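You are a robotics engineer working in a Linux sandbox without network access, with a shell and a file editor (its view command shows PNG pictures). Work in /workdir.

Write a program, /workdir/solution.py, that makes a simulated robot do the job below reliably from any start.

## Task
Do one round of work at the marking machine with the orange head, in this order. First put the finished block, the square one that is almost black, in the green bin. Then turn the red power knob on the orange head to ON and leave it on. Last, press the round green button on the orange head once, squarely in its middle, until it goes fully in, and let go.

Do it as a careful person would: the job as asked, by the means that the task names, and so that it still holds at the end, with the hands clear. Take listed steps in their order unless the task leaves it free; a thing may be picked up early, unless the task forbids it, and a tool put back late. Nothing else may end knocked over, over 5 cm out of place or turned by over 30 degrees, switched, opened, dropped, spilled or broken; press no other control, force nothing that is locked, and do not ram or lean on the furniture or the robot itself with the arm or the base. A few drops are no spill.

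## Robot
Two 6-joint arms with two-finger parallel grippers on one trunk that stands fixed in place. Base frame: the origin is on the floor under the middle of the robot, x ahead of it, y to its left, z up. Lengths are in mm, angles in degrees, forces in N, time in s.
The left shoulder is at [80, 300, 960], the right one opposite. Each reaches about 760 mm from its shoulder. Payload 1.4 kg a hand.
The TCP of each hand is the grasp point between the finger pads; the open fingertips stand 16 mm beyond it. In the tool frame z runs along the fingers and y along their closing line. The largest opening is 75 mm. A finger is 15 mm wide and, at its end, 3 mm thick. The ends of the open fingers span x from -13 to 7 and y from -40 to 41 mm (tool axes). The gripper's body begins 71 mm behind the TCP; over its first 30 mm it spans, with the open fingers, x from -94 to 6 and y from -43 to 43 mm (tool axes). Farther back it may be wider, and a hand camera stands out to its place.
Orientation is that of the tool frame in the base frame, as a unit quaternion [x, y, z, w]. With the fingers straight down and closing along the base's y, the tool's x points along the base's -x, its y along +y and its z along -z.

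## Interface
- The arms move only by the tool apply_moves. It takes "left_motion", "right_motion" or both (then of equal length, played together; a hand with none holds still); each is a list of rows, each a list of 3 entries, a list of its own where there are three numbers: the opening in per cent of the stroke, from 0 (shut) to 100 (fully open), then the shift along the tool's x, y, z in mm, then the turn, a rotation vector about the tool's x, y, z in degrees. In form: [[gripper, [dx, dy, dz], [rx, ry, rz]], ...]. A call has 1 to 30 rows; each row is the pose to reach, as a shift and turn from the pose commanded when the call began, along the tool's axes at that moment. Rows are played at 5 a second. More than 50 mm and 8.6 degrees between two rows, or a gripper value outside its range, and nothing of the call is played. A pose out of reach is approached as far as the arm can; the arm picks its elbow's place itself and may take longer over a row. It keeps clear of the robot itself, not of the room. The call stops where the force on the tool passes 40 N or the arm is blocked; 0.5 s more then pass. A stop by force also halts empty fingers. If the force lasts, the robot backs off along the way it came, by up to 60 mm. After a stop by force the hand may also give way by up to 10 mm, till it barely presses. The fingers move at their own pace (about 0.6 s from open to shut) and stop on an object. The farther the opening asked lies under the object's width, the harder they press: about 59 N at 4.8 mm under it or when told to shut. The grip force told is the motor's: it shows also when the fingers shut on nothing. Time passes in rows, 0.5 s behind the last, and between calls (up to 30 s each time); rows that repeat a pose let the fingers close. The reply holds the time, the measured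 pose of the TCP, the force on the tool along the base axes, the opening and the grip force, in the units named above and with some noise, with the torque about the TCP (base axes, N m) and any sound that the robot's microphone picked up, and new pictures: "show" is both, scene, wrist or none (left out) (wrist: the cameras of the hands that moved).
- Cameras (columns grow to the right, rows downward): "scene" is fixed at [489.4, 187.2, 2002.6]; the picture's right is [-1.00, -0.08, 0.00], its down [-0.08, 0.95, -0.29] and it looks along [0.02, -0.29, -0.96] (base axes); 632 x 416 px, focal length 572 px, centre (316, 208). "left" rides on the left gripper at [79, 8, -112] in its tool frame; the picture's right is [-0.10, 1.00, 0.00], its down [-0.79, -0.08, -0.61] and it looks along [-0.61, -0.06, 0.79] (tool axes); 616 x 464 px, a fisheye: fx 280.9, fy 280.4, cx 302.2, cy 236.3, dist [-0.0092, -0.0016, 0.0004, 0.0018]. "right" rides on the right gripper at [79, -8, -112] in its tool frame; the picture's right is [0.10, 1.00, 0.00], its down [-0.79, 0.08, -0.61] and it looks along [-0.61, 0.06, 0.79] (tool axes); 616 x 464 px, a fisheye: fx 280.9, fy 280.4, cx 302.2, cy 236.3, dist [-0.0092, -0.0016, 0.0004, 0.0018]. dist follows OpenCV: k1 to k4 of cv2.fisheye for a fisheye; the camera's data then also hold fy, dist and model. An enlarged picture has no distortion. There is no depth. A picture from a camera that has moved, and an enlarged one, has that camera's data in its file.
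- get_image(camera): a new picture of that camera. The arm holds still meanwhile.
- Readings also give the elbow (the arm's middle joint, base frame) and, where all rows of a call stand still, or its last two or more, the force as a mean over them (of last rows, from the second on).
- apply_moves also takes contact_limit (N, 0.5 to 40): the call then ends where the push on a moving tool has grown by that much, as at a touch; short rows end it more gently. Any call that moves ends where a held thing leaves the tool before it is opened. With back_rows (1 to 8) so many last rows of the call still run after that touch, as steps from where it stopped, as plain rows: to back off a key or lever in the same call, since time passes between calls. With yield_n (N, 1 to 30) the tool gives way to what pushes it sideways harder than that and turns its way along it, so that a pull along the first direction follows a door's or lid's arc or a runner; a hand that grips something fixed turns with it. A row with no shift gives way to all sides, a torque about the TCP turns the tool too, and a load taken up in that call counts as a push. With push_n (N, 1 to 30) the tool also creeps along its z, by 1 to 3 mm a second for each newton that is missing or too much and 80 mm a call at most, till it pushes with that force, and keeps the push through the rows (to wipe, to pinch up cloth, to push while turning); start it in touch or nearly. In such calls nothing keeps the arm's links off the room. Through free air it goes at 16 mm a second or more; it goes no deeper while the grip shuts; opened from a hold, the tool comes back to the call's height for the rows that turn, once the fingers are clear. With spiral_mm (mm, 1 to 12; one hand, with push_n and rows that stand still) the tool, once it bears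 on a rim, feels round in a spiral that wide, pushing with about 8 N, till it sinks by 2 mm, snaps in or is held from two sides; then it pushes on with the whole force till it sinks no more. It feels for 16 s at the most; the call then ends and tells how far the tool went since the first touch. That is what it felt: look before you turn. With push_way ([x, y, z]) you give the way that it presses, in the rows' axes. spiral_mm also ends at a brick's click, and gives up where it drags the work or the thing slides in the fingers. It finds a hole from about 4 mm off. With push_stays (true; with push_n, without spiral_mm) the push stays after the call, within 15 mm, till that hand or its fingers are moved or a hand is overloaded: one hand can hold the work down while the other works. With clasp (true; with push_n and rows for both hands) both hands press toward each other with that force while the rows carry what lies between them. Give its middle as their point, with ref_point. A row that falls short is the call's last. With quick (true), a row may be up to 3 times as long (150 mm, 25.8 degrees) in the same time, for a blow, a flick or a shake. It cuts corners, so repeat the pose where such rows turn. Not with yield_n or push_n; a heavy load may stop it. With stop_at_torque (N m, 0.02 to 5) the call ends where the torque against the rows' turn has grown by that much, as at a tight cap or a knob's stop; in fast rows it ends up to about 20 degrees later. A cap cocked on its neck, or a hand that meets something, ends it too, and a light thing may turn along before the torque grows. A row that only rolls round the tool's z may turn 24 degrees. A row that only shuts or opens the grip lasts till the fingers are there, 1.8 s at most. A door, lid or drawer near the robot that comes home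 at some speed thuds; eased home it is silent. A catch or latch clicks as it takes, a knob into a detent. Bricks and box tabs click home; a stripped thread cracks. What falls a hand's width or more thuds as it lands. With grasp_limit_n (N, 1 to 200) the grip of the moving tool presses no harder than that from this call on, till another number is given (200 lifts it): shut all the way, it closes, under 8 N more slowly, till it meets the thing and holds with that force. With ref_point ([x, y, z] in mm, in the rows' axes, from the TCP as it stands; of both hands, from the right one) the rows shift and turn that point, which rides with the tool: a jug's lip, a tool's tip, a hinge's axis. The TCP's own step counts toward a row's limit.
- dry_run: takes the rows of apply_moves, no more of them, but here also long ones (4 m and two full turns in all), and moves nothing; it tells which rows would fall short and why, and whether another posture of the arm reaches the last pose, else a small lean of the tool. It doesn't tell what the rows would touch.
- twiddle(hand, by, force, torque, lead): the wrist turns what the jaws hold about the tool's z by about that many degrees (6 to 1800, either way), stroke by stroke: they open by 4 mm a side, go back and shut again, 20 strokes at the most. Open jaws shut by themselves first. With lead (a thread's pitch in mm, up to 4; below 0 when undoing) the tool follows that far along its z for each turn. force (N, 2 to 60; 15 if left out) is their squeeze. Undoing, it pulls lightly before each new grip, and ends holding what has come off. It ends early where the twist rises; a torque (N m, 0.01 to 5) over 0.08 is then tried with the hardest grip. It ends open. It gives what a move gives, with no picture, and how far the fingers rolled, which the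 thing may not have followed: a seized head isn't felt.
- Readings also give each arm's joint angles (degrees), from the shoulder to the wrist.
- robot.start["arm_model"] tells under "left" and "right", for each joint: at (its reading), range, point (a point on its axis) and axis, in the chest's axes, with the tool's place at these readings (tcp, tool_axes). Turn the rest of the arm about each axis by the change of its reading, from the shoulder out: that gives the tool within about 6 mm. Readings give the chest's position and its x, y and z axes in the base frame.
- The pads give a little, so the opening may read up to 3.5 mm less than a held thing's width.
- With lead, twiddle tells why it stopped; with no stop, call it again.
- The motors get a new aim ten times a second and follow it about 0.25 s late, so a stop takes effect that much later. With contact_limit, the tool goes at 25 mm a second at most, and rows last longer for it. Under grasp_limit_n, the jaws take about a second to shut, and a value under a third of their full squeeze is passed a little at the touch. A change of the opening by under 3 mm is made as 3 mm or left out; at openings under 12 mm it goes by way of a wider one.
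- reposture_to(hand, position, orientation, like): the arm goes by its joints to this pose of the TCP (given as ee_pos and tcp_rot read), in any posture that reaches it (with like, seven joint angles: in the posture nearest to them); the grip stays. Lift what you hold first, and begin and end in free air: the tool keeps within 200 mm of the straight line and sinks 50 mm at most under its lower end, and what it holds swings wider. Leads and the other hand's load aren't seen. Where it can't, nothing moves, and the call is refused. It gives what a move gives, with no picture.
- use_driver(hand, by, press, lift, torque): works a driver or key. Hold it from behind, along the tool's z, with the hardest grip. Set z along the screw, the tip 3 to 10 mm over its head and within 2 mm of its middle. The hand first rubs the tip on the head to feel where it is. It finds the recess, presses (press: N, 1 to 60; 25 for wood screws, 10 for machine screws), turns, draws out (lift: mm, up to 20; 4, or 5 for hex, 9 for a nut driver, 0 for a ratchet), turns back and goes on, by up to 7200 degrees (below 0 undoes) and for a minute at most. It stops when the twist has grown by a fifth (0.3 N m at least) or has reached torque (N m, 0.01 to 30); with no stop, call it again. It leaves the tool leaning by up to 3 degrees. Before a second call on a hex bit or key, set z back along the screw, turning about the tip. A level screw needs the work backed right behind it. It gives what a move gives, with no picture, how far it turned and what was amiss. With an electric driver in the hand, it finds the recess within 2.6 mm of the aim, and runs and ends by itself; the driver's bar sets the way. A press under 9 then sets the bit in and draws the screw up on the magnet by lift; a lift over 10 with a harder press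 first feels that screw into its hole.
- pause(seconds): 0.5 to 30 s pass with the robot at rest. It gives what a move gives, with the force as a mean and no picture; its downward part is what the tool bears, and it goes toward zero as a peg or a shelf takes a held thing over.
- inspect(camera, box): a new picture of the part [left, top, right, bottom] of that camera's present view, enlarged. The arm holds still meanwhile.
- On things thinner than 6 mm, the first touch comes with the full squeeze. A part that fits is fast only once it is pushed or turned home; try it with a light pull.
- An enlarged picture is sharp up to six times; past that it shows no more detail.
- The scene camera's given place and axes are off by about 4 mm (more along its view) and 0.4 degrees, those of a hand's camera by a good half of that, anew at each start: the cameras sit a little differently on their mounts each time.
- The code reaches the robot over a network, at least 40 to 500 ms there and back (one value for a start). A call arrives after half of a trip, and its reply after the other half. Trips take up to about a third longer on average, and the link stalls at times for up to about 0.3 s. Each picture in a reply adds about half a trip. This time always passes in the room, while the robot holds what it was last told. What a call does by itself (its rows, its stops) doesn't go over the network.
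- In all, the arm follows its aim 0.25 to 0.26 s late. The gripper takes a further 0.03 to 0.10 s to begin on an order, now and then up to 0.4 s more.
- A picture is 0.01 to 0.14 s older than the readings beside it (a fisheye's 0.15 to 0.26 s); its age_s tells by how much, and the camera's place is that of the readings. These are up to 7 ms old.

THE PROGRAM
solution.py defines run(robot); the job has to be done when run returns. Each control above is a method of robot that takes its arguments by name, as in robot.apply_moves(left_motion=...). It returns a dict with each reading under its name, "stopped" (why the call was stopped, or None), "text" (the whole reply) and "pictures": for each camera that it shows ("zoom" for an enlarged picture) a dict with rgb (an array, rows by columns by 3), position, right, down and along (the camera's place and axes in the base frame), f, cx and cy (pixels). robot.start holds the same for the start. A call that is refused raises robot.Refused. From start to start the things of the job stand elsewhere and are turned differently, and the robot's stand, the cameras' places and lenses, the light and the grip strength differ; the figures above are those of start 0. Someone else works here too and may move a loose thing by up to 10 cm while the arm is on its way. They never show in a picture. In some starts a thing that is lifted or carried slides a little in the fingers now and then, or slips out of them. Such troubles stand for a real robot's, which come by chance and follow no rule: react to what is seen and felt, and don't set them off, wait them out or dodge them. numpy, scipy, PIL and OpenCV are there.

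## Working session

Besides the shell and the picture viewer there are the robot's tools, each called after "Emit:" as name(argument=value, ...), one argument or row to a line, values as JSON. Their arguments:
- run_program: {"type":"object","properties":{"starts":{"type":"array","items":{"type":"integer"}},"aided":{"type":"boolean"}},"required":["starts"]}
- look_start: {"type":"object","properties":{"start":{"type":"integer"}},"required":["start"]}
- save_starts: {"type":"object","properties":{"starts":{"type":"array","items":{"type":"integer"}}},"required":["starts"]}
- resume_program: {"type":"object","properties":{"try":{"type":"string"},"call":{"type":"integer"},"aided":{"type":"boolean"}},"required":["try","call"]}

Start 0 reads:
t: 0.0
left_ee_pos: [396.0, 299.6, 885.5]
left_tcp_rot: [0.004, 1.0, 0.003, -0.001]
left_force: [-0.9, -0.4, -0.8]
left_ft_torque: [-0.02, -0.07, -0.01]
left_finger_gap: 75.1
left_grip_force: 0.1
left_joint angles: [0.3, 26.6, 0.0, 93.3, 60.2, 90.4, -0.2]
left_elbow: [197.9, 299.2, 1196.0]
right_ee_pos: [398.1, -299.3, 884.7]
right_tcp_rot: [-0.002, 1.0, 0.003, 0.003]
right_force: [0.3, -0.7, -0.3]
right_ft_torque: [0.01, 0.02, -0.03]
right_finger_gap: 75.1
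right_grip_force: 0.0
right_joint angles: [0.0, 26.8, 0.0, 93.3, 59.7, 89.6, -0.2]
right_elbow: [199.0, -300.0, 1195.8]
chest position: [-0.1, 0.1, 960.0]
chest axes: [[1.0, 0.0, 0.0], [0.0, 1.0, 0.0], [0.0, 0.0, 1.0]]
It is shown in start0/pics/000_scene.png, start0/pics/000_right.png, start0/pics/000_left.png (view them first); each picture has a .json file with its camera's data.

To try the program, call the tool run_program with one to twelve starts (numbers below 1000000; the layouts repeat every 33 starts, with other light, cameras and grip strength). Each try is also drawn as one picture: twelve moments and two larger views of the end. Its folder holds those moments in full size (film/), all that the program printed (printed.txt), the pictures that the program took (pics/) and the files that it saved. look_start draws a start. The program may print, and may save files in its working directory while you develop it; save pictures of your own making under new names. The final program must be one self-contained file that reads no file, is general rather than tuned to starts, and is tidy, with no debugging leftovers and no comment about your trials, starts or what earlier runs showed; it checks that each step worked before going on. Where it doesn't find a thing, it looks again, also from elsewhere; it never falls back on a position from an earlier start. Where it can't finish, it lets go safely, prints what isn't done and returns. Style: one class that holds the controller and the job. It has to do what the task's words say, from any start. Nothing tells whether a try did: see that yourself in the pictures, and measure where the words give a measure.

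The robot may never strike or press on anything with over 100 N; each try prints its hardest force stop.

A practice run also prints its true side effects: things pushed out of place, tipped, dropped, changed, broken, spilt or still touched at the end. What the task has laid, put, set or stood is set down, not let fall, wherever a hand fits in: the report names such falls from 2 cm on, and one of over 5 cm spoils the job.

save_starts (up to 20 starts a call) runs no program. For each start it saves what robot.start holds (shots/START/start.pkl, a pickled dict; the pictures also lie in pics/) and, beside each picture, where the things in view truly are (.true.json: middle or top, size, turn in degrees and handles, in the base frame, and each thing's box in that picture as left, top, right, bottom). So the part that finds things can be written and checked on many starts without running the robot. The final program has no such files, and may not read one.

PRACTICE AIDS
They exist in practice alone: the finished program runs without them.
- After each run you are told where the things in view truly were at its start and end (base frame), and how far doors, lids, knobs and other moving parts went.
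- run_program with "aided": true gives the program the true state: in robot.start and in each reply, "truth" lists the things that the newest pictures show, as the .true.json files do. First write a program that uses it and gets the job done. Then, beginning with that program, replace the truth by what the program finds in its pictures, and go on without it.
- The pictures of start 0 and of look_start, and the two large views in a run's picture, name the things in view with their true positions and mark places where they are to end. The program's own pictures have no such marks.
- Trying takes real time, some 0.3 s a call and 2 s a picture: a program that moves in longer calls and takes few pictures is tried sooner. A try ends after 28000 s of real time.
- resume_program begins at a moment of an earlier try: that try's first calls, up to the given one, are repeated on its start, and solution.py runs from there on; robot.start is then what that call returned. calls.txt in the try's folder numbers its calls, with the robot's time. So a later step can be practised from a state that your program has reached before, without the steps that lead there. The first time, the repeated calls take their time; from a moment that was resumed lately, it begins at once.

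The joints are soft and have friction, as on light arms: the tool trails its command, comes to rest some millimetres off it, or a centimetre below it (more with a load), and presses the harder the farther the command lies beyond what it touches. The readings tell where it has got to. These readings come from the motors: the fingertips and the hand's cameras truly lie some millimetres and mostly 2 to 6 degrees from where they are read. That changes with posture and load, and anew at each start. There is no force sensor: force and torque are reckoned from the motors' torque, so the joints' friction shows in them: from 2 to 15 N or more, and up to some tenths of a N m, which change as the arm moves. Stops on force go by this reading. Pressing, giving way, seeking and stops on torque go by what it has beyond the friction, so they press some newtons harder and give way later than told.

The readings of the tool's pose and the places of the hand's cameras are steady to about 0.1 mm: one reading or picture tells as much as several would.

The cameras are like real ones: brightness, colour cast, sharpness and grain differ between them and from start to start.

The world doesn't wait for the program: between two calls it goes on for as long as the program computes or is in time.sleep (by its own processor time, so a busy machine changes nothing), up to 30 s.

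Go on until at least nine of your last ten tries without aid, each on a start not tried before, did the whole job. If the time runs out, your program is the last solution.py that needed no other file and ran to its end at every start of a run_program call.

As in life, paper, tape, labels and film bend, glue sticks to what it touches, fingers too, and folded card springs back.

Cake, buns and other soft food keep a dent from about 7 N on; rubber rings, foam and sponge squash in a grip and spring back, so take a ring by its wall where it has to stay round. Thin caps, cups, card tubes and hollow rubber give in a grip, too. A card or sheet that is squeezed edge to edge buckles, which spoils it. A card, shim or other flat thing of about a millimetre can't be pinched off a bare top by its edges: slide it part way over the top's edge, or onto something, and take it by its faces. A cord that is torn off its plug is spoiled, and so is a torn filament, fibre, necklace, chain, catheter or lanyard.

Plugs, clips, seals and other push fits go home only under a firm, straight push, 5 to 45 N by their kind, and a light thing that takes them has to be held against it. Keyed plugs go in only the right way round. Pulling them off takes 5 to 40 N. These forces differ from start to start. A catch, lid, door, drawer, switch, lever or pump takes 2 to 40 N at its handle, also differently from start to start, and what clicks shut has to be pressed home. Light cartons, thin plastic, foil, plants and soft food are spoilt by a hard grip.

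```bash
cd /workdir; ls -laR . | head -50; cat start0/pics/*.json; nproc; free -g; python3 -c "import cv2, scipy, numpy; print(cv2.__version__, scipy.__version__, numpy.__version__)"; python3 --version
```

```text
.:
total 16
drwxr-xr-x  4 agent agent 4096 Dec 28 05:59 .
drwxr-xr-x 22 root  root  4096 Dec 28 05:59 ..
drwxr-xr-x  2 agent agent 4096 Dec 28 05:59 pics
drwxr-xr-x  3 agent agent 4096 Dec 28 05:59 start0

./pics:
total 8
drwxr-xr-x 2 agent agent 4096 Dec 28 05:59 .
drwxr-xr-x 4 agent agent 4096 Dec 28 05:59 ..

./start0:
total 12
drwxr-xr-x 3 agent agent 4096 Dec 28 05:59 .
drwxr-xr-x 4 agent agent 4096 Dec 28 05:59 ..
drwxr-xr-x 2 agent agent 4096 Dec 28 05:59 pics

./start0/pics:
total 988
drwxr-xr-x 2 agent agent   4096 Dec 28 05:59 .
drwxr-xr-x 3 agent agent   4096 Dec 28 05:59 ..
-rw-r--r-- 1 agent agent    273 Jan  1  1970 000_left.json
-rw-r--r-- 1 agent agent 326743 Jan  1  1970 000_left.png
-rw-r--r-- 1 agent agent    272 Jan  1  1970 000_right.json
-rw-r--r-- 1 agent agent 310594 Jan  1  1970 000_right.png
-rw-r--r-- 1 agent agent    192 Jan  1  1970 000_scene.json
-rw-r--r-- 1 agent agent 351496 Jan  1  1970 000_scene.png
{"position": [317.6, 307.4, 997.7], "right": [0.1074, 0.9942, 0.0077], "down": [0.7877, -0.0898, 0.6095], "along": [0.6066, -0.0594, -0.7928], "f": 280.9, "cx": 302.2, "cy": 236.3, "fy": 280.4, "dist": [-0.0092, -0.0016, 0.0004, 0.0018], "model": "fisheye", "age_s": 0.175}{"position": [318.5, -309.1, 996.6], "right": [-0.1012, 0.9948, 0.0081], "down": [0.7845, 0.0748, 0.6156], "along": [0.6118, 0.0686, -0.788], "f": 280.9, "cx": 302.2, "cy": 236.3, "fy": 280.4, "dist": [-0.0092, -0.0016, 0.0004, 0.0018], "model": "fisheye", "age_s": 0.196}{"position": [489.4, 187.2, 2002.6], "right": [-0.9967, -0.081, 0.0], "down": [-0.0775, 0.9539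, -0.29], "along": [0.0235, -0.289, -0.957], "f": 571.5, "cx": 316.0, "cy": 208.0, "age_s": 0.017}2
               total        used        free      shared  buff/cache   available
Mem:               3           0           3           0           0           3
Swap:              0           0           0
4.12.0 1.16.1 2.3.5
Python 3.13.15
```

View /workdir/start0/pics/000_scene.png

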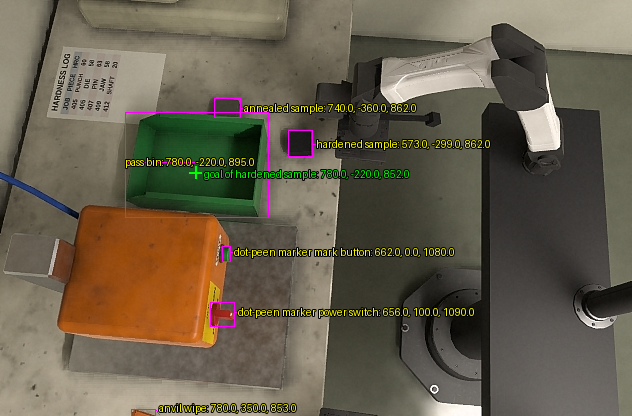

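View /workdir/start0/pics/000_right.png

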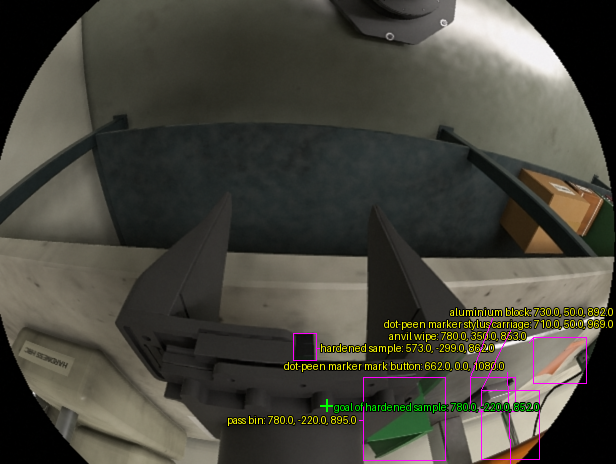

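View /workdir/start0/pics/000_left.png

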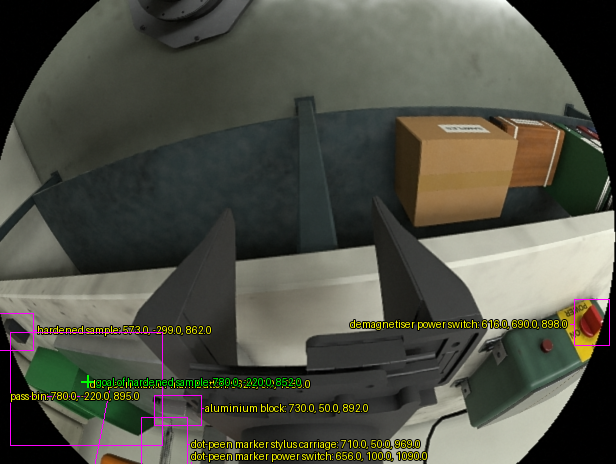

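Emit:
save_starts(
  starts=[0,1,2,3,4,5,6,7,8,9,10,11,12,13,14,15,16,17,18,19],
)

```text
shots/0: start.pkl, pics/000_scene.true.json, pics/000_right.true.json, pics/000_left.true.json
shots/1: start.pkl, pics/000_scene.true.json, pics/000_right.true.json, pics/000_left.true.json
shots/2: start.pkl, pics/000_scene.true.json, pics/000_right.true.json, pics/000_left.true.json
shots/3: start.pkl, pics/000_scene.true.json, pics/000_right.true.json, pics/000_left.true.json
shots/4: start.pkl, pics/000_scene.true.json, pics/000_right.true.json, pics/000_left.true.json
shots/5: start.pkl, pics/000_scene.true.json, pics/000_right.true.json, pics/000_left.true.json
shots/6: start.pkl, pics/000_scene.true.json, pics/000_right.true.json, pics/000_left.true.json
shots/7: start.pkl, pics/000_scene.true.json, pics/000_right.true.json, pics/000_left.true.json
shots/8: start.pkl, pics/000_scene.true.json, pics/000_right.true.json, pics/000_left.true.json
shots/9: start.pkl, pics/000_scene.true.json, pics/000_right.true.json, pics/000_left.true.json
shots/10: start.pkl, pics/000_scene.true.json, pics/000_right.true.json, pics/000_left.true.json
shots/11: start.pkl, pics/000_scene.true.json, pics/000_right.true.json, pics/000_left.true.json
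shots/12: start.pkl, pics/000_scene.true.json, pics/000_right.true.json, pics/000_left.true.json
shots/13: start.pkl, pics/000_scene.true.json, pics/000_right.true.json, pics/000_left.true.json
shots/14: start.pkl, pics/000_scene.true.json, pics/000_right.true.json, pics/000_left.true.json
shots/15: start.pkl, pics/000_scene.true.json, pics/000_right.true.json, pics/000_left.true.json
shots/16: start.pkl, pics/000_scene.true.json, pics/000_right.true.json, pics/000_left.true.json
shots/17: start.pkl, pics/000_scene.true.json, pics/000_right.true.json, pics/000_left.true.json
shots/18: start.pkl, pics/000_scene.true.json, pics/000_right.true.json, pics/000_left.true.json
shots/19: start.pkl, pics/000_scene.true.json, pics/000_right.true.json, pics/000_left.true.json
```

Emit:
look_start(
  start=1,
)

```text
t: 0.0
left_ee_pos: [397.2, 299.7, 885.4]
left_tcp_rot: [0.004, 1.0, 0.004, 0.001]
left_force: [0.2, 0.6, 0.2]
left_ft_torque: [-0.03, -0.02, 0.03]
left_finger_gap: 74.9
left_grip_force: 0.1
left_joint angles: [0.3, 26.7, 0.0, 93.2, 60.0, 90.4, -0.2]
left_elbow: [198.0, 298.9, 1196.0]
right_ee_pos: [397.3, -302.6, 884.1]
right_tcp_rot: [-0.001, 1.0, -0.003, 0.001]
right_force: [-0.2, -0.9, -0.7]
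right_ft_torque: [-0.01, -0.04, 0.0]
right_finger_gap: 74.9
right_grip_force: 0.1
right_joint angles: [-0.2, 26.8, 0.0, 93.4, 59.7, 90.4, -0.3]
right_elbow: [199.1, -300.2, 1196.0]
chest position: [0.1, 0.1, 959.8]
chest axes: [[1.0, 0.0, 0.0], [0.0, 1.0, 0.0], [0.0, 0.0, 1.0]]
pictures: runs/002_start1/pics/000_scene.png, runs/002_start1/pics/000_right.png, runs/002_start1/pics/000_left.png
```

```bash
cd /workdir; ls shots/0 shots/0/pics; cat shots/0/pics/000_scene.true.json; echo; cat shots/0/pics/000_left.true.json; echo; python3 -c "
import pickle
d=pickle.load(open('shots/0/start.pkl','rb'))
for k,v in d.items():
    if k=='pictures':
        for c,p in v.items():
            print(c,{a:(b if a!='rgb' else b.shape) for a,b in p.items()})
    else: print(k,repr(v))
"
```

```text
shots/0:
pics
start.pkl

shots/0/pics:
000_left.json
000_left.png
000_left.true.json
000_right.json
000_right.png
000_right.true.json
000_scene.json
000_scene.png
000_scene.true.json
{"time_s": 0.0, "things": [{"name": "hardened sample", "centre": [573.0, -299.0, 862.0], "size": [50.0, 50.0, 25.0], "yaw": -173.0, "tilt": 0, "foot_top_z": [850.0, 875.0], "box": [288, 130, 312, 156]}, {"name": "pass bin", "top": [780.0, -220.0, 852.0], "size": [164.0, 210.0], "yaw": 90.0}, {"name": "dot-peen marker power switch", "centre": [656.0, 100.0, 1090.0], "handles": [[647.0, 100.0, 1090.0]], "moves": "turns", "axis": [1.0, 0.0, 0.0], "pivot": [670.0, 100.0, 1090.0], "now": 0.0, "shut_open": [0.0, 90.0], "box": [210, 302, 234, 326]}, {"name": "dot-peen marker mark button", "centre": [662.0, 0.0, 1080.0], "handles": [[656.0, 0.0, 1080.0]], "moves": "slides", "axis": [1.0, 0.0, 0.0], "now": -0.0, "shut_open": [0.0, 5.0], "box": [222, 246, 230, 261]}, {"name": "annealed sample", "centre": [740.0, -360.0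, 862.0], "size": [50.0, 50.0, 25.0], "yaw": 90.0, "tilt": 0, "foot_top_z": [850.0, 875.0], "box": [214, 98, 240, 117]}, {"name": "pass bin", "centre": [780.0, -220.0, 895.0], "size": [186.0, 270.0, 90.0], "yaw": 90.0, "tilt": 0, "foot_top_z": [850.0, 940.0], "box": [125, 112, 268, 217]}, {"name": "anvil wipe", "centre": [780.0, 350.0, 853.0], "corners": [[700.0, 293.0, 851.0], [839.0, 268.0, 851.0], [858.0, 408.0, 851.0], [721.0, 431.0, 852.0]], "top_z": 867.0, "own_corners": [[839.0, 268.0, 851.0], [841.0, 274.0, 853.0], [838.0, 275.0, 854.0], [833.0, 272.0, 856.0]], "lies_open": 0.27, "box": [131, 409, 155, 416]}, {"name": "dot-peen marker stylus carriage", "centre": [710.0, 50.0, 969.0], "moves": "slides", "axis": [0.0, -1.0, 0.0], "now": 0.0, "shut_open": [-16.0, 16.0]}, {"name": "aluminium block", "centre": [730.0, 50.0, 892.0], "size": [50.0, 50.0, 25.0], "yaw": 90.0, "tilt": 0, "foot_top_z": [880.0, 905.0]}, {"name": "demagnetiser power switch", "centre": [616.0, 690.0, 898.0], "handles": [[607.0, 690.0, 898.0]], "moves": "turns", "axis": [1.0, 0.0, 0.0], "pivot": [630.0, 690.0, 898.0], "now": 0.0, "shut_open": [0.0, 90.0]}]}
{"time_s": 0.0, "things": [{"name": "hardened sample", "centre": [573.0, -299.0, 862.0], "size": [50.0, 50.0, 25.0], "yaw": -173.0, "tilt": 0, "foot_top_z": [850.0, 875.0], "box": [-1, 313, 33, 350]}, {"name": "pass bin", "top": [780.0, -220.0, 852.0], "size": [164.0, 210.0], "yaw": 90.0}, {"name": "dot-peen marker power switch", "centre": [656.0, 100.0, 1090.0], "handles": [[647.0, 100.0, 1090.0]], "moves": "turns", "axis": [1.0, 0.0, 0.0], "pivot": [670.0, 100.0, 1090.0], "now": 0.0, "shut_open": [0.0, 90.0], "box": [146, 514, 187, 538]}, {"name": "dot-peen marker mark button", "centre": [662.0, 0.0, 1080.0], "handles": [[656.0, 0.0, 1080.0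]], "moves": "slides", "axis": [1.0, 0.0, 0.0], "now": -0.0, "shut_open": [0.0, 5.0], "box": [90, 487, 128, 519]}, {"name": "annealed sample", "centre": [740.0, -360.0, 862.0], "size": [50.0, 50.0, 25.0], "yaw": 90.0, "tilt": 0, "foot_top_z": [850.0, 875.0]}, {"name": "pass bin", "centre": [780.0, -220.0, 895.0], "size": [186.0, 270.0, 90.0], "yaw": 90.0, "tilt": 0, "foot_top_z": [850.0, 940.0], "box": [10, 332, 162, 445]}, {"name": "anvil wipe", "centre": [780.0, 350.0, 853.0], "corners": [[700.0, 293.0, 851.0], [839.0, 268.0, 851.0], [858.0, 408.0, 851.0], [721.0, 431.0, 852.0]], "top_z": 867.0, "own_corners": [[839.0, 268.0, 851.0], [841.0, 274.0, 853.0], [838.0, 275.0, 854.0], [833.0, 272.0, 856.0]], "lies_open": 0.27}, {"name": "dot-peen marker stylus carriage", "centre": [710.0, 50.0, 969.0], "moves": "slides", "axis": [0.0, -1.0, 0.0], "now": 0.0, "shut_open": [-16.0, 16.0], "box": [141, 417, 187, 476]}, {"name": "aluminium block", "centre": [730.0, 50.0, 892.0], "size": [50.0, 50.0, 25.0], "yaw": 90.0, "tilt": 0, "foot_top_z": [880.0, 905.0], "box": [154, 395, 201, 425]}, {"name": "demagnetiser power switch", "centre": [616.0, 690.0, 898.0], "handles": [[607.0, 690.0, 898.0]], "moves": "turns", "axis": [1.0, 0.0, 0.0], "pivot": [630.0, 690.0, 898.0], "now": 0.0, "shut_open": [0.0, 90.0], "box": [574, 299, 609, 345]}]}
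stopped None
text 't: 0.0\nleft_ee_pos: [396.0, 299.6, 885.5]\nleft_tcp_rot: [0.004, 1.0, 0.003, -0.001]\nleft_force: [-0.9, -0.4, -0.8]\nleft_ft_torque: [-0.02, -0.07, -0.01]\nleft_finger_gap: 75.1\nleft_grip_force: 0.1\nleft_joint angles: [0.3, 26.6, 0.0, 93.3, 60.2, 90.4, -0.2]\nleft_elbow: [197.9, 299.2, 1196.0]\nright_ee_pos: [398.1, -299.3, 884.7]\nright_tcp_rot: [-0.002, 1.0, 0.003, 0.003]\nright_force: [0.3, -0.7, -0.3]\nright_ft_torque: [0.01, 0.02, -0.03]\nright_finger_gap: 75.1\nright_grip_force: 0.0\nright_joint angles: [0.0, 26.8, 0.0, 93.3, 59.7, 89.6, -0.2]\nright_elbow: [199.0, -300.0, 1195.8]\nchest position: [-0.1, 0.1, 960.0]\nchest axes: [[1.0, 0.0, 0.0], [0.0, 1.0, 0.0], [0.0, 0.0, 1.0]]'
t 0.0
left_ee_pos [396.0, 299.6, 885.5]
left_tcp_rot [0.004, 1.0, 0.003, -0.001]
left_force [-0.9, -0.4, -0.8]
left_ft_torque [-0.02, -0.07, -0.01]
left_finger_gap 75.1
left_grip_force 0.1
left_joint angles [0.3, 26.6, 0.0, 93.3, 60.2, 90.4, -0.2]
left_elbow [197.9, 299.2, 1196.0]
right_ee_pos [398.1, -299.3, 884.7]
right_tcp_rot [-0.002, 1.0, 0.003, 0.003]
right_force [0.3, -0.7, -0.3]
right_ft_torque [0.01, 0.02, -0.03]
right_finger_gap 75.1
right_grip_force 0.0
right_joint angles [0.0, 26.8, 0.0, 93.3, 59.7, 89.6, -0.2]
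right_elbow [199.0, -300.0, 1195.8]
chest position [-0.1, 0.1, 960.0]
chest axes [[1.0, 0.0, 0.0], [0.0, 1.0, 0.0], [0.0, 0.0, 1.0]]
scene {'position': array([ 489.4,  187.2, 2002.6]), 'right': array([-0.9967, -0.081 ,  0.    ]), 'down': array([-0.0775,  0.9539, -0.29  ]), 'along': array([ 0.0235, -0.289 , -0.957 ]), 'f': 571.5, 'cx': 316.0, 'cy': 208.0, 'age_s': 0.017, 'rgb': (416, 632, 3)}
right {'position': array([ 318.5, -309.1,  996.6]), 'right': array([-0.1012,  0.9948,  0.0081]), 'down': array([0.7845, 0.0748, 0.6156]), 'along': array([ 0.6118,  0.0686, -0.788 ]), 'f': 280.9, 'cx': 302.2, 'cy': 236.3, 'fy': 280.4, 'dist': array([-0.0092, -0.0016,  0.0004,  0.0018]), 'model': 'fisheye', 'age_s': 0.196, 'rgb': (464, 616, 3)}
left {'position': array([317.6, 307.4, 997.7]), 'right': array([0.1074, 0.9942, 0.0077]), 'down': array([ 0.7877, -0.0898,  0.6095]), 'along': array([ 0.6066, -0.0594, -0.7928]), 'f': 280.9, 'cx': 302.2, 'cy': 236.3, 'fy': 280.4, 'dist': array([-0.0092, -0.0016,  0.0004,  0.0018]), 'model': 'fisheye', 'age_s': 0.175, 'rgb': (464, 616, 3)}
arm_model {'left': {'at': [0.29, 26.61, 0.0, 93.3, 60.19, 90.4, -0.25], 'range': [[-148.0, 173.0], [-88.0, 118.0], [0.0, 0.0], [2.0, 175.0], [-88.0, 88.0], [2.0, 178.0], [-118.0, 118.0]], 'point': [[60.0, 300.0, -40.9], [80.0, 299.9, 0.0], [80.0, 299.9, 0.0], [198.3, 299.3, 236.0], [440.5, 298.0, 165.8], [479.9, 297.9, 91.8], [440.3, 298.3, 56.5]], 'axis': [[0.0, 0.0, -1.0], [0.0051, 1.0, 0.0], [0.0, 0.0, 0.0], [0.0051, 1.0, 0.0], [0.0051, 1.0, 0.0], [1.0, -0.0051, -0.0018], [0.0018, -0.007, 1.0]], 'slides': [False, False, False, False, False, False, False], 'tcp': [396.1, 299.6, -74.4], 'tool_axes': [[-1.0, 0.0094, 0.0018], [0.0094, 0.9999, 0.0069], [-0.0018, 0.007, -1.0]]}, 'right': {'at': [-0.02, 26.76, 0.0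, 93.25, 59.73, 89.59, -0.25], 'range': [[-148.0, 173.0], [-88.0, 118.0], [0.0, 0.0], [2.0, 175.0], [-88.0, 88.0], [2.0, 178.0], [-118.0, 118.0]], 'point': [[60.0, -300.0, -40.9], [80.0, -300.0, 0.0], [80.0, -300.0, 0.0], [198.9, -300.0, 235.7], [441.0, -300.1, 165.1], [480.9, -300.2, 91.3], [441.5, -299.9, 55.8]], 'axis': [[0.0, 0.0, 1.0], [0.0004, 1.0, 0.0], [0.0, 0.0, 0.0], [0.0004, 1.0, 0.0], [0.0004, 1.0, 0.0], [-1.0, 0.0004, -0.0044], [0.0044, 0.0071, -1.0]], 'slides': [False, False, False, False, False, False, False], 'tcp': [398.1, -299.1, -75.4], 'tool_axes': [[-1.0, -0.004, -0.0044], [-0.004, 1.0, 0.0071], [0.0044, 0.0071, -1.0]]}}
```

```bash
cd /workdir; mkdir -p tmp; cat > tmp/mont.py <<'E'
import pickle,sys,cv2,numpy as np
def mont(ids,cam,out,cols=3):
    ims=[]
    for i in ids:
        d=pickle.load(open(f'shots/{i}/start.pkl','rb'))
        im=d['pictures'][cam]['rgb'][:,:,::-1].copy()
        cv2.putText(im,str(i),(5,25),0,0.9,(0,255,255),2)
        ims.append(im)
    h=max(i.shape[0] for i in ims); w=max(i.shape[1] for i in ims)
    ims=[cv2.copyMakeBorder(i,0,h-i.shape[0],0,w-i.shape[1],0) for i in ims]
    while len(ims)%cols: ims.append(ims[0]*0)
    cv2.imwrite(out,np.vstack([np.hstack(ims[i:i+cols]) for i in range(0,len(ims),cols)]))
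if __name__=='__main__':
    mont(range(0,9),'scene','tmp/m0.png'); mont(range(9,20),'scene','tmp/m1.png')
E
python3 tmp/mont.py
```

```text
(no output)
```

View /workdir/tmp/m0.png

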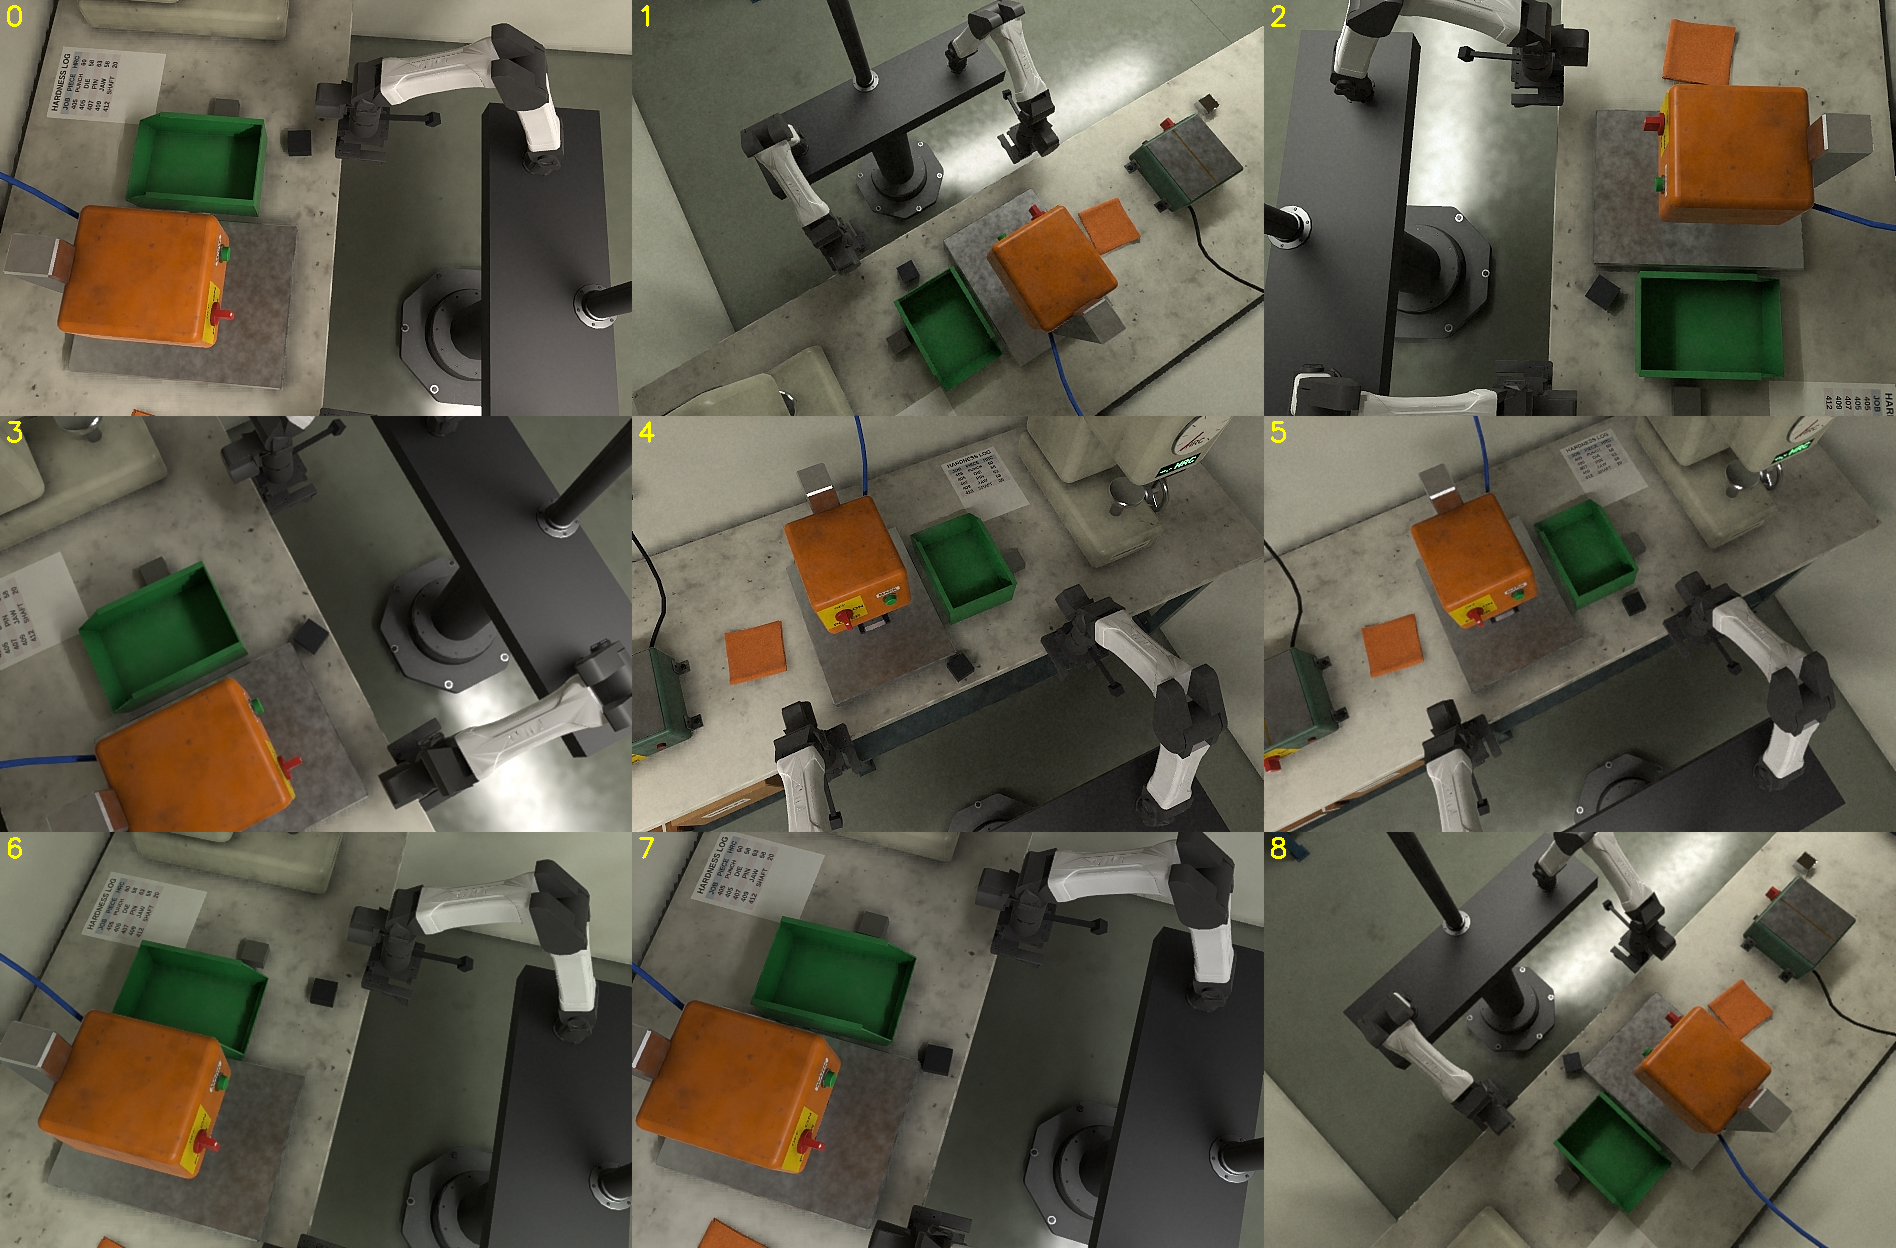

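View /workdir/tmp/m1.png

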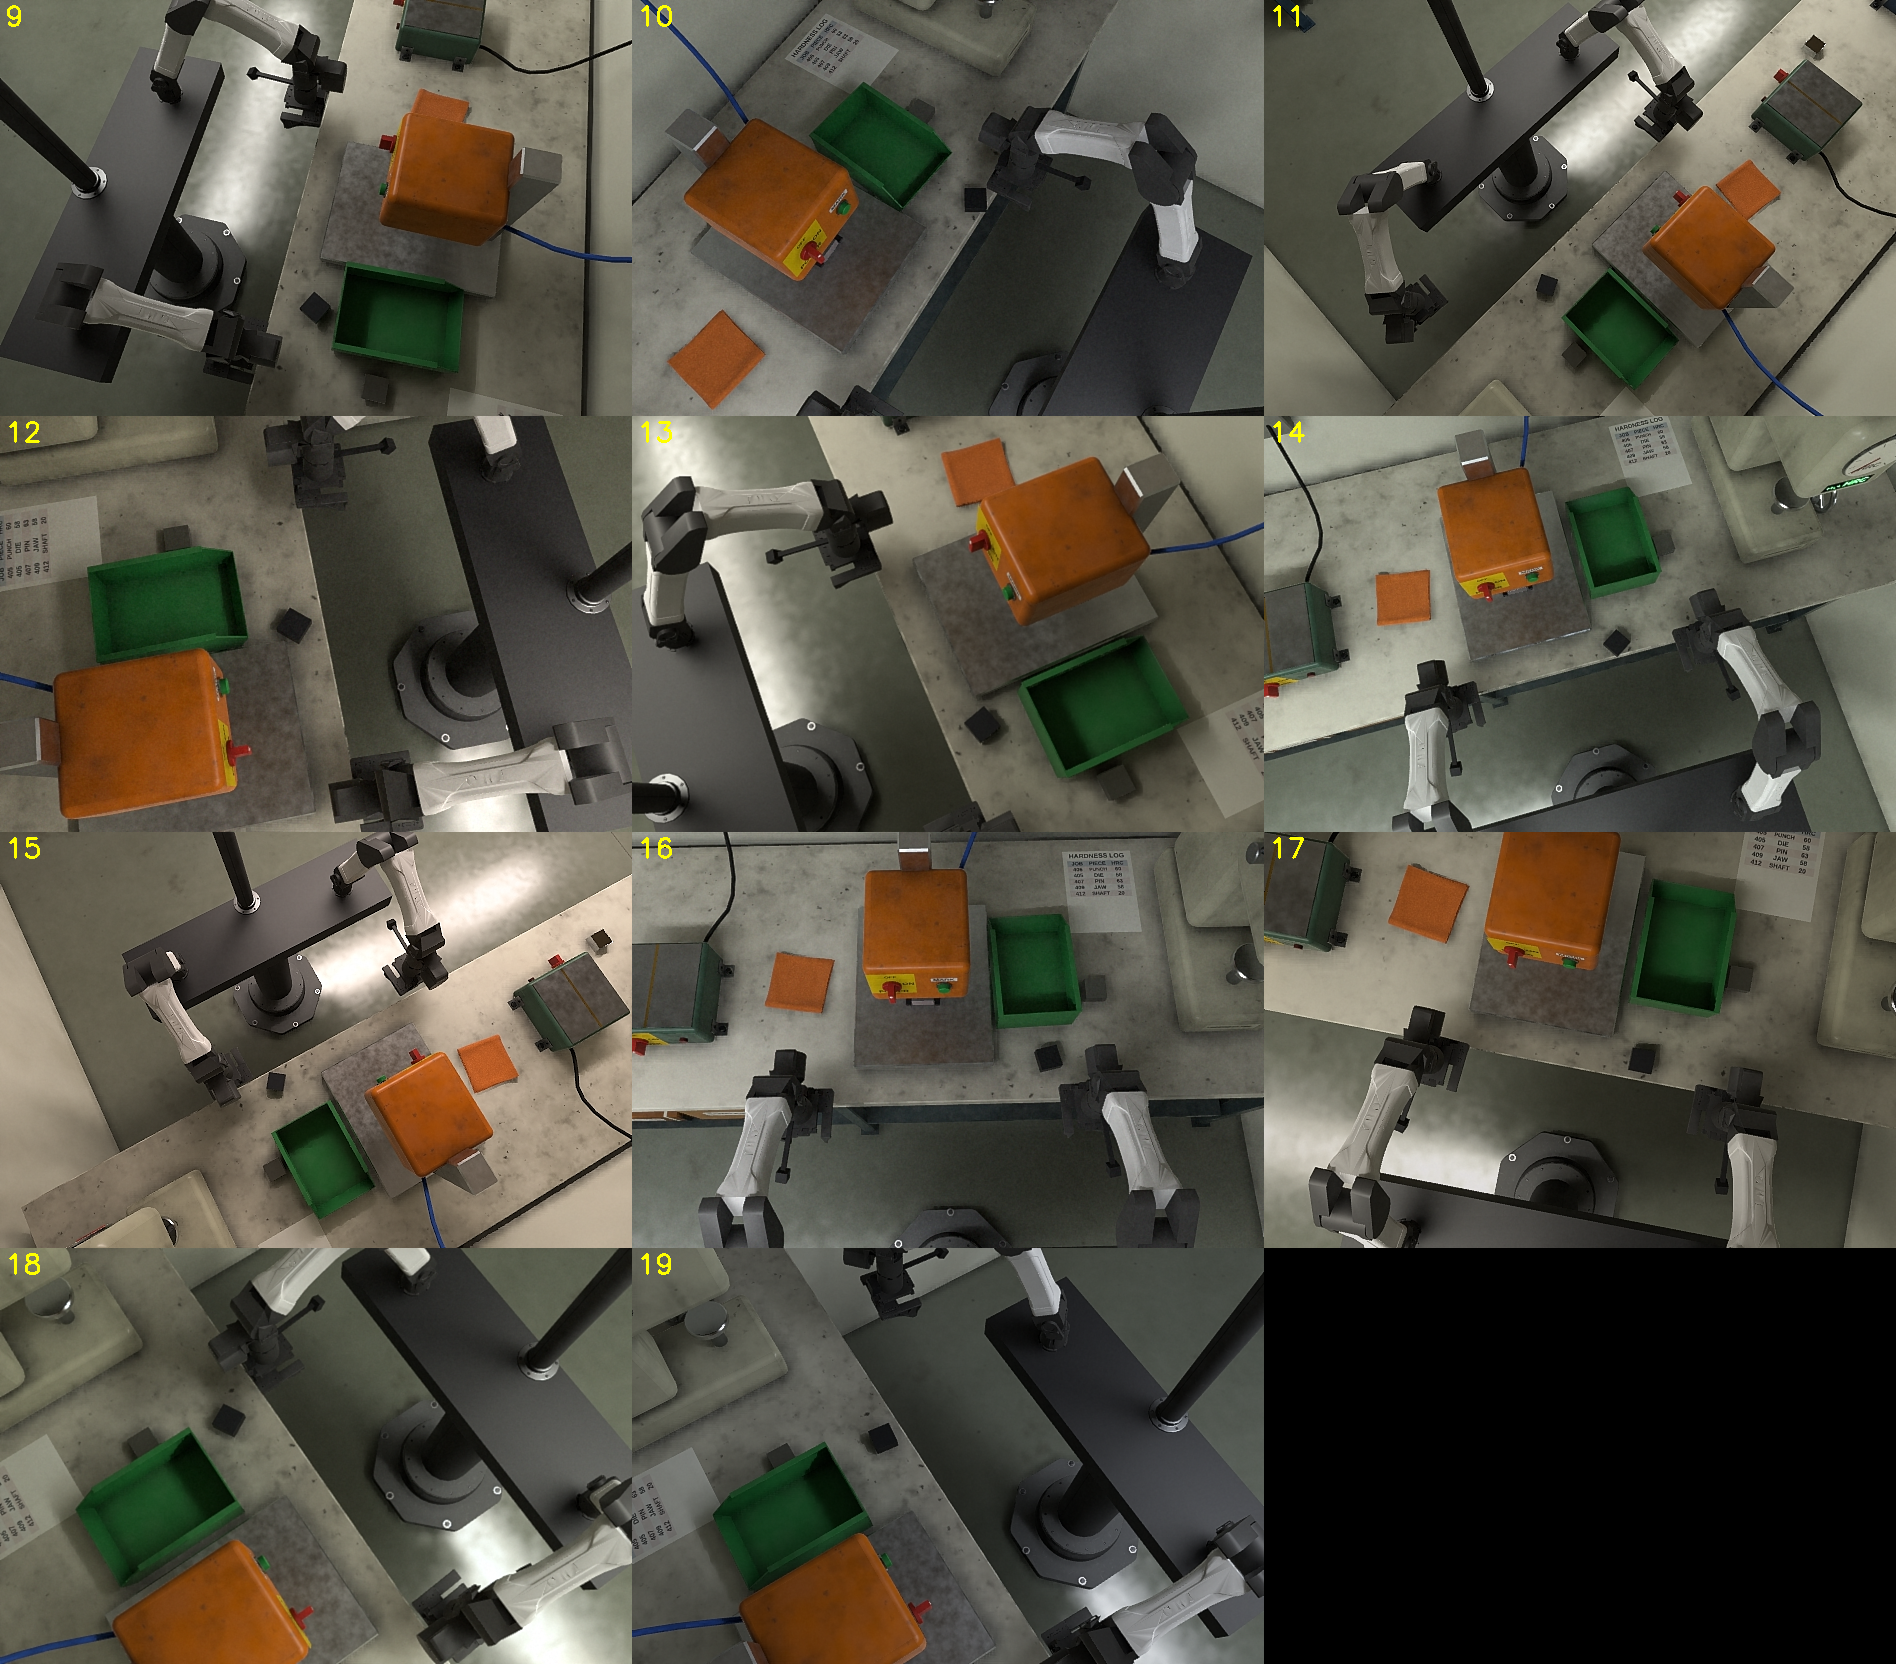

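```bash
cd /workdir; cat > tmp/tab.py <<'E'
import json,pickle,numpy as np,sys,os
ids=sorted(int(i) for i in os.listdir('shots'))
for i in ids:
    T={}
    for c in ['scene','left','right']:
        for t in json.load(open(f'shots/{i}/pics/000_{c}.true.json'))['things']:
            if 'centre' in t: T.setdefault(t['name'],t)
    d=pickle.load(open(f'shots/{i}/start.pkl','rb'))
    b=T['hardened sample'];k=T['dot-peen marker power switch'];u=T['dot-peen marker mark button'];n=T['pass bin']
    s=d['pictures']['scene']
    print(i,'blk',b['centre'],b['yaw'],b['size'],'bin',n['centre'],n['yaw'],n['size'],'knob',k['pivot'],k['axis'],k['now'],'btn',u['centre'],'ann',T.get('annealed sample',{}).get('centre'))
    print('     cam',s['position'],s['f'],s['rgb'].shape,d['left_ee_pos'],d['right_ee_pos'],d['chest position'], d['pictures']['left']['f'],d['pictures']['left']['rgb'].shape)
print(set(t['name'] for i in ids for c in ['scene','left','right'] for t in json.load(open(f'shots/{i}/pics/000_{c}.true.json'))['things']))
E
python3 tmp/tab.py
```

```text
0 blk [573.0, -299.0, 862.0] -173.0 [50.0, 50.0, 25.0] bin [780.0, -220.0, 895.0] 90.0 [186.0, 270.0, 90.0] knob [670.0, 100.0, 1090.0] [1.0, 0.0, 0.0] 0.0 btn [662.0, 0.0, 1080.0] ann [740.0, -360.0, 862.0]
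     cam [ 489.4  187.2 2002.6] 571.5 (416, 632, 3) [396.0, 299.6, 885.5] [398.1, -299.3, 884.7] [-0.1, 0.1, 960.0] 280.9 (464, 616, 3)
1 blk [586.0, -192.0, 862.0] -1.0 [50.0, 50.0, 25.0] bin [780.0, -170.0, 895.0] 90.0 [186.0, 270.0, 90.0] knob [670.0, 150.0, 1090.0] [1.0, 0.0, 0.0] 0.0 btn [662.0, 50.0, 1080.0] ann [740.0, -310.0, 862.0]
     cam [ 742.9 -160.3 1979.4] 375.5 (416, 632, 3) [397.2, 299.7, 885.4] [397.3, -302.6, 884.1] [0.1, 0.1, 959.8] 280.9 (464, 616, 3)
2 blk [581.0, -113.0, 862.0] 57.0 [50.0, 50.0, 25.0] bin [780.0, -170.0, 895.0] 90.0 [186.0, 270.0, 90.0] knob [670.0, 150.0, 1090.0] [1.0, 0.0, 0.0] 0.0 btn [662.0, 50.0, 1080.0] ann [740.0, -310.0, 862.0]
     cam [ 540.  -188.3 1988.4] 571.5 (416, 632, 3) [398.5, 301.3, 886.0] [398.1, -301.2, 884.6] [0.0, 0.0, 960.1] 280.9 (464, 616, 3)
3 blk [520.0, -4.0, 862.0] -153.0 [50.0, 50.0, 25.0] bin [780.0, -120.0, 895.0] 90.0 [186.0, 270.0, 90.0] knob [670.0, 200.0, 1090.0] [1.0, 0.0, 0.0] 0.0 btn [662.0, 100.0, 1080.0] ann [740.0, -260.0, 862.0]
     cam [ 616.4  222.3 1957.9] 571.5 (416, 632, 3) [399.2, 303.2, 885.7] [397.4, -299.8, 884.5] [-0.1, -0.0, 960.1] 280.9 (464, 616, 3)
4 blk [527.0, -54.0, 862.0] 11.0 [50.0, 50.0, 25.0] bin [780.0, -170.0, 895.0] 90.0 [186.0, 270.0, 90.0] knob [670.0, 150.0, 1090.0] [1.0, 0.0, 0.0] 0.0 btn [662.0, 50.0, 1080.0] ann [740.0, -310.0, 862.0]
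     cam [ 236.   109.6 1934.1] 450.4 (416, 632, 3) [397.8, 300.6, 885.4] [397.4, -300.6, 884.3] [-0.1, -0.1, 960.0] 280.9 (464, 616, 3)
5 blk [588.0, -226.0, 862.0] 177.0 [50.0, 50.0, 25.0] bin [780.0, -170.0, 895.0] 90.0 [186.0, 270.0, 90.0] knob [670.0, 150.0, 1090.0] [1.0, 0.0, 0.0] 0.0 btn [662.0, 50.0, 1080.0] ann [740.0, -310.0, 862.0]
     cam [ 298.9   82.9 1959.8] 424.9 (416, 632, 3) [393.6, 301.5, 890.8] [397.8, -303.2, 884.6] [-0.1, -0.1, 959.8] 280.9 (464, 616, 3)Traceback (most recent call last):
  File "/workdir/tmp/tab.py", line 9, in <module>
    b=T['hardened sample'];k=T['dot-peen marker power switch'];u=T['dot-peen marker mark button'];n=T['pass bin']
                                                                                                    ~^^^^^^^^^^^^
KeyError: 'pass bin'
```

```bash
cd /workdir; cat > tmp/tab.py <<'E'
import json,pickle,numpy as np,sys,os
ids=sorted(int(i) for i in os.listdir('shots'))
for i in ids:
    T={}
    for c in ['scene','left','right']:
        for t in json.load(open(f'shots/{i}/pics/000_{c}.true.json'))['things']:
            if 'centre' in t: T.setdefault(t['name'],t)
            else: T.setdefault(t['name']+'_top',t)
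    d=pickle.load(open(f'shots/{i}/start.pkl','rb'))
    b=T['hardened sample'];k=T['dot-peen marker power switch'];u=T['dot-peen marker mark button'];n=T['pass bin_top']
    s=d['pictures']['scene']
    print(i,'blk',b['centre'],b['yaw'],'bin',n['top'],n['yaw'],'knob',k['pivot'],k['axis'],k['now'],'btn',u['centre'],'cam',s['position'],s['f'])
print(set(t['name'] for i in ids for c in ['scene','left','right'] for t in json.load(open(f'shots/{i}/pics/000_{c}.true.json'))['things']))
E
python3 tmp/tab.py
```

```text
0 blk [573.0, -299.0, 862.0] -173.0 bin [780.0, -220.0, 852.0] 90.0 knob [670.0, 100.0, 1090.0] [1.0, 0.0, 0.0] 0.0 btn [662.0, 0.0, 1080.0] cam [ 489.4  187.2 2002.6] 571.5
1 blk [586.0, -192.0, 862.0] -1.0 bin [780.0, -170.0, 852.0] 90.0 knob [670.0, 150.0, 1090.0] [1.0, 0.0, 0.0] 0.0 btn [662.0, 50.0, 1080.0] cam [ 742.9 -160.3 1979.4] 375.5
2 blk [581.0, -113.0, 862.0] 57.0 bin [780.0, -170.0, 852.0] 90.0 knob [670.0, 150.0, 1090.0] [1.0, 0.0, 0.0] 0.0 btn [662.0, 50.0, 1080.0] cam [ 540.  -188.3 1988.4] 571.5
3 blk [520.0, -4.0, 862.0] -153.0 bin [780.0, -120.0, 852.0] 90.0 knob [670.0, 200.0, 1090.0] [1.0, 0.0, 0.0] 0.0 btn [662.0, 100.0, 1080.0] cam [ 616.4  222.3 1957.9] 571.5
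4 blk [527.0, -54.0, 862.0] 11.0 bin [780.0, -170.0, 852.0] 90.0 knob [670.0, 150.0, 1090.0] [1.0, 0.0, 0.0] 0.0 btn [662.0, 50.0, 1080.0] cam [ 236.   109.6 1934.1] 450.4
5 blk [588.0, -226.0, 862.0] 177.0 bin [780.0, -170.0, 852.0] 90.0 knob [670.0, 150.0, 1090.0] [1.0, 0.0, 0.0] 0.0 btn [662.0, 50.0, 1080.0] cam [ 298.9   82.9 1959.8] 424.9
6 blk [571.0, -255.0, 862.0] -178.0 bin [819.0, -152.0, 852.0] -89.0 knob [670.0, 150.0, 1090.0] [1.0, 0.0, 0.0] 0.0 btn [662.0, 50.0, 1080.0] cam [ 438.5  291.4 1949.1] 571.5
7 blk [531.0, -25.0, 862.0] 95.0 bin [758.0, -111.0, 852.0] -88.0 knob [670.0, 200.0, 1090.0] [1.0, 0.0, 0.0] 0.0 btn [662.0, 100.0, 1080.0] cam [ 437.1  227.1 1934.4] 571.5
8 blk [526.0, -67.0, 862.0] -35.0 bin [780.0, -170.0, 852.0] 90.0 knob [670.0, 150.0, 1090.0] [1.0, 0.0, 0.0] 0.0 btn [662.0, 50.0, 1080.0] cam [ 653.5 -175.5 1988.5] 389.3
9 blk [577.0, -173.0, 862.0] -28.0 bin [763.0, -158.0, 852.0] 93.0 knob [670.0, 150.0, 1090.0] [1.0, 0.0, 0.0] 0.0 btn [662.0, 50.0, 1080.0] cam [ 610.5 -349.1 1929.8] 467.0
10 blk [507.0, -228.0, 862.0] 32.0 bin [749.0, -215.0, 852.0] -96.0 knob [670.0, 100.0, 1090.0] [1.0, 0.0, 0.0] 0.0 btn [662.0, 0.0, 1080.0] cam [ 301.3  217.3 1972.5] 528.4
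11 blk [551.0, -281.0, 862.0] 26.0 bin [780.0, -220.0, 852.0] 90.0 knob [670.0, 100.0, 1090.0] [1.0, 0.0, 0.0] 0.0 btn [662.0, 0.0, 1080.0] cam [ 666.7 -264.7 2080.6] 416.8
12 blk [539.0, -38.0, 862.0] -131.0 bin [763.0, -108.0, 852.0] -89.0 knob [670.0, 200.0, 1090.0] [1.0, 0.0, 0.0] 0.0 btn [662.0, 100.0, 1080.0] cam [ 549.2  274.6 1928.7] 571.5
13 blk [554.0, -112.0, 862.0] -74.0 bin [780.0, -170.0, 852.0] 90.0 knob [670.0, 150.0, 1090.0] [1.0, 0.0, 0.0] 0.0 btn [662.0, 50.0, 1080.0] cam [ 440.7 -213.9 1972.5] 571.5
14 blk [511.0, -113.0, 862.0] 33.0 bin [780.0, -170.0, 852.0] 90.0 knob [670.0, 150.0, 1090.0] [1.0, 0.0, 0.0] 0.0 btn [662.0, 50.0, 1080.0] cam [ 335.7   27.5 1982.6] 441.2
15 blk [520.0, -189.0, 862.0] -37.0 bin [780.0, -170.0, 852.0] 90.0 knob [670.0, 150.0, 1090.0] [1.0, 0.0, 0.0] 0.0 btn [662.0, 50.0, 1080.0] cam [ 640.8 -123.8 2001.4] 379.2
16 blk [573.0, -236.0, 862.0] 103.0 bin [790.0, -205.0, 852.0] 92.0 knob [670.0, 100.0, 1090.0] [1.0, 0.0, 0.0] 0.0 btn [662.0, 0.0, 1080.0] cam [ 290.1    3.2 1986.8] 507.1
17 blk [523.0, -132.0, 862.0] 179.0 bin [780.0, -170.0, 852.0] 90.0 knob [670.0, 150.0, 1090.0] [1.0, 0.0, 0.0] 0.0 btn [662.0, 50.0, 1080.0] cam [ 4.765e+02 -1.400e+00  2.004e+03] 521.1
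18 blk [571.0, -257.0, 862.0] -151.0 bin [780.0, -170.0, 852.0] 90.0 knob [670.0, 150.0, 1090.0] [1.0, 0.0, 0.0] 0.0 btn [662.0, 50.0, 1080.0] cam [ 628.1  147.4 1996.1] 571.5
19 blk [530.0, -288.0, 862.0] -7.0 bin [780.0, -220.0, 852.0] 90.0 knob [670.0, 100.0, 1090.0] [1.0, 0.0, 0.0] 0.0 btn [662.0, 0.0, 1080.0] cam [ 680.4  209.6 2035.9] 571.5
{'pass bin', 'dot-peen marker mark button', 'hardness tester anvil', 'anvil wipe', 'dot-peen marker power switch', 'dot-peen marker stylus carriage', 'hardened sample', 'annealed sample', 'aluminium block', 'demagnetiser power switch'}
```

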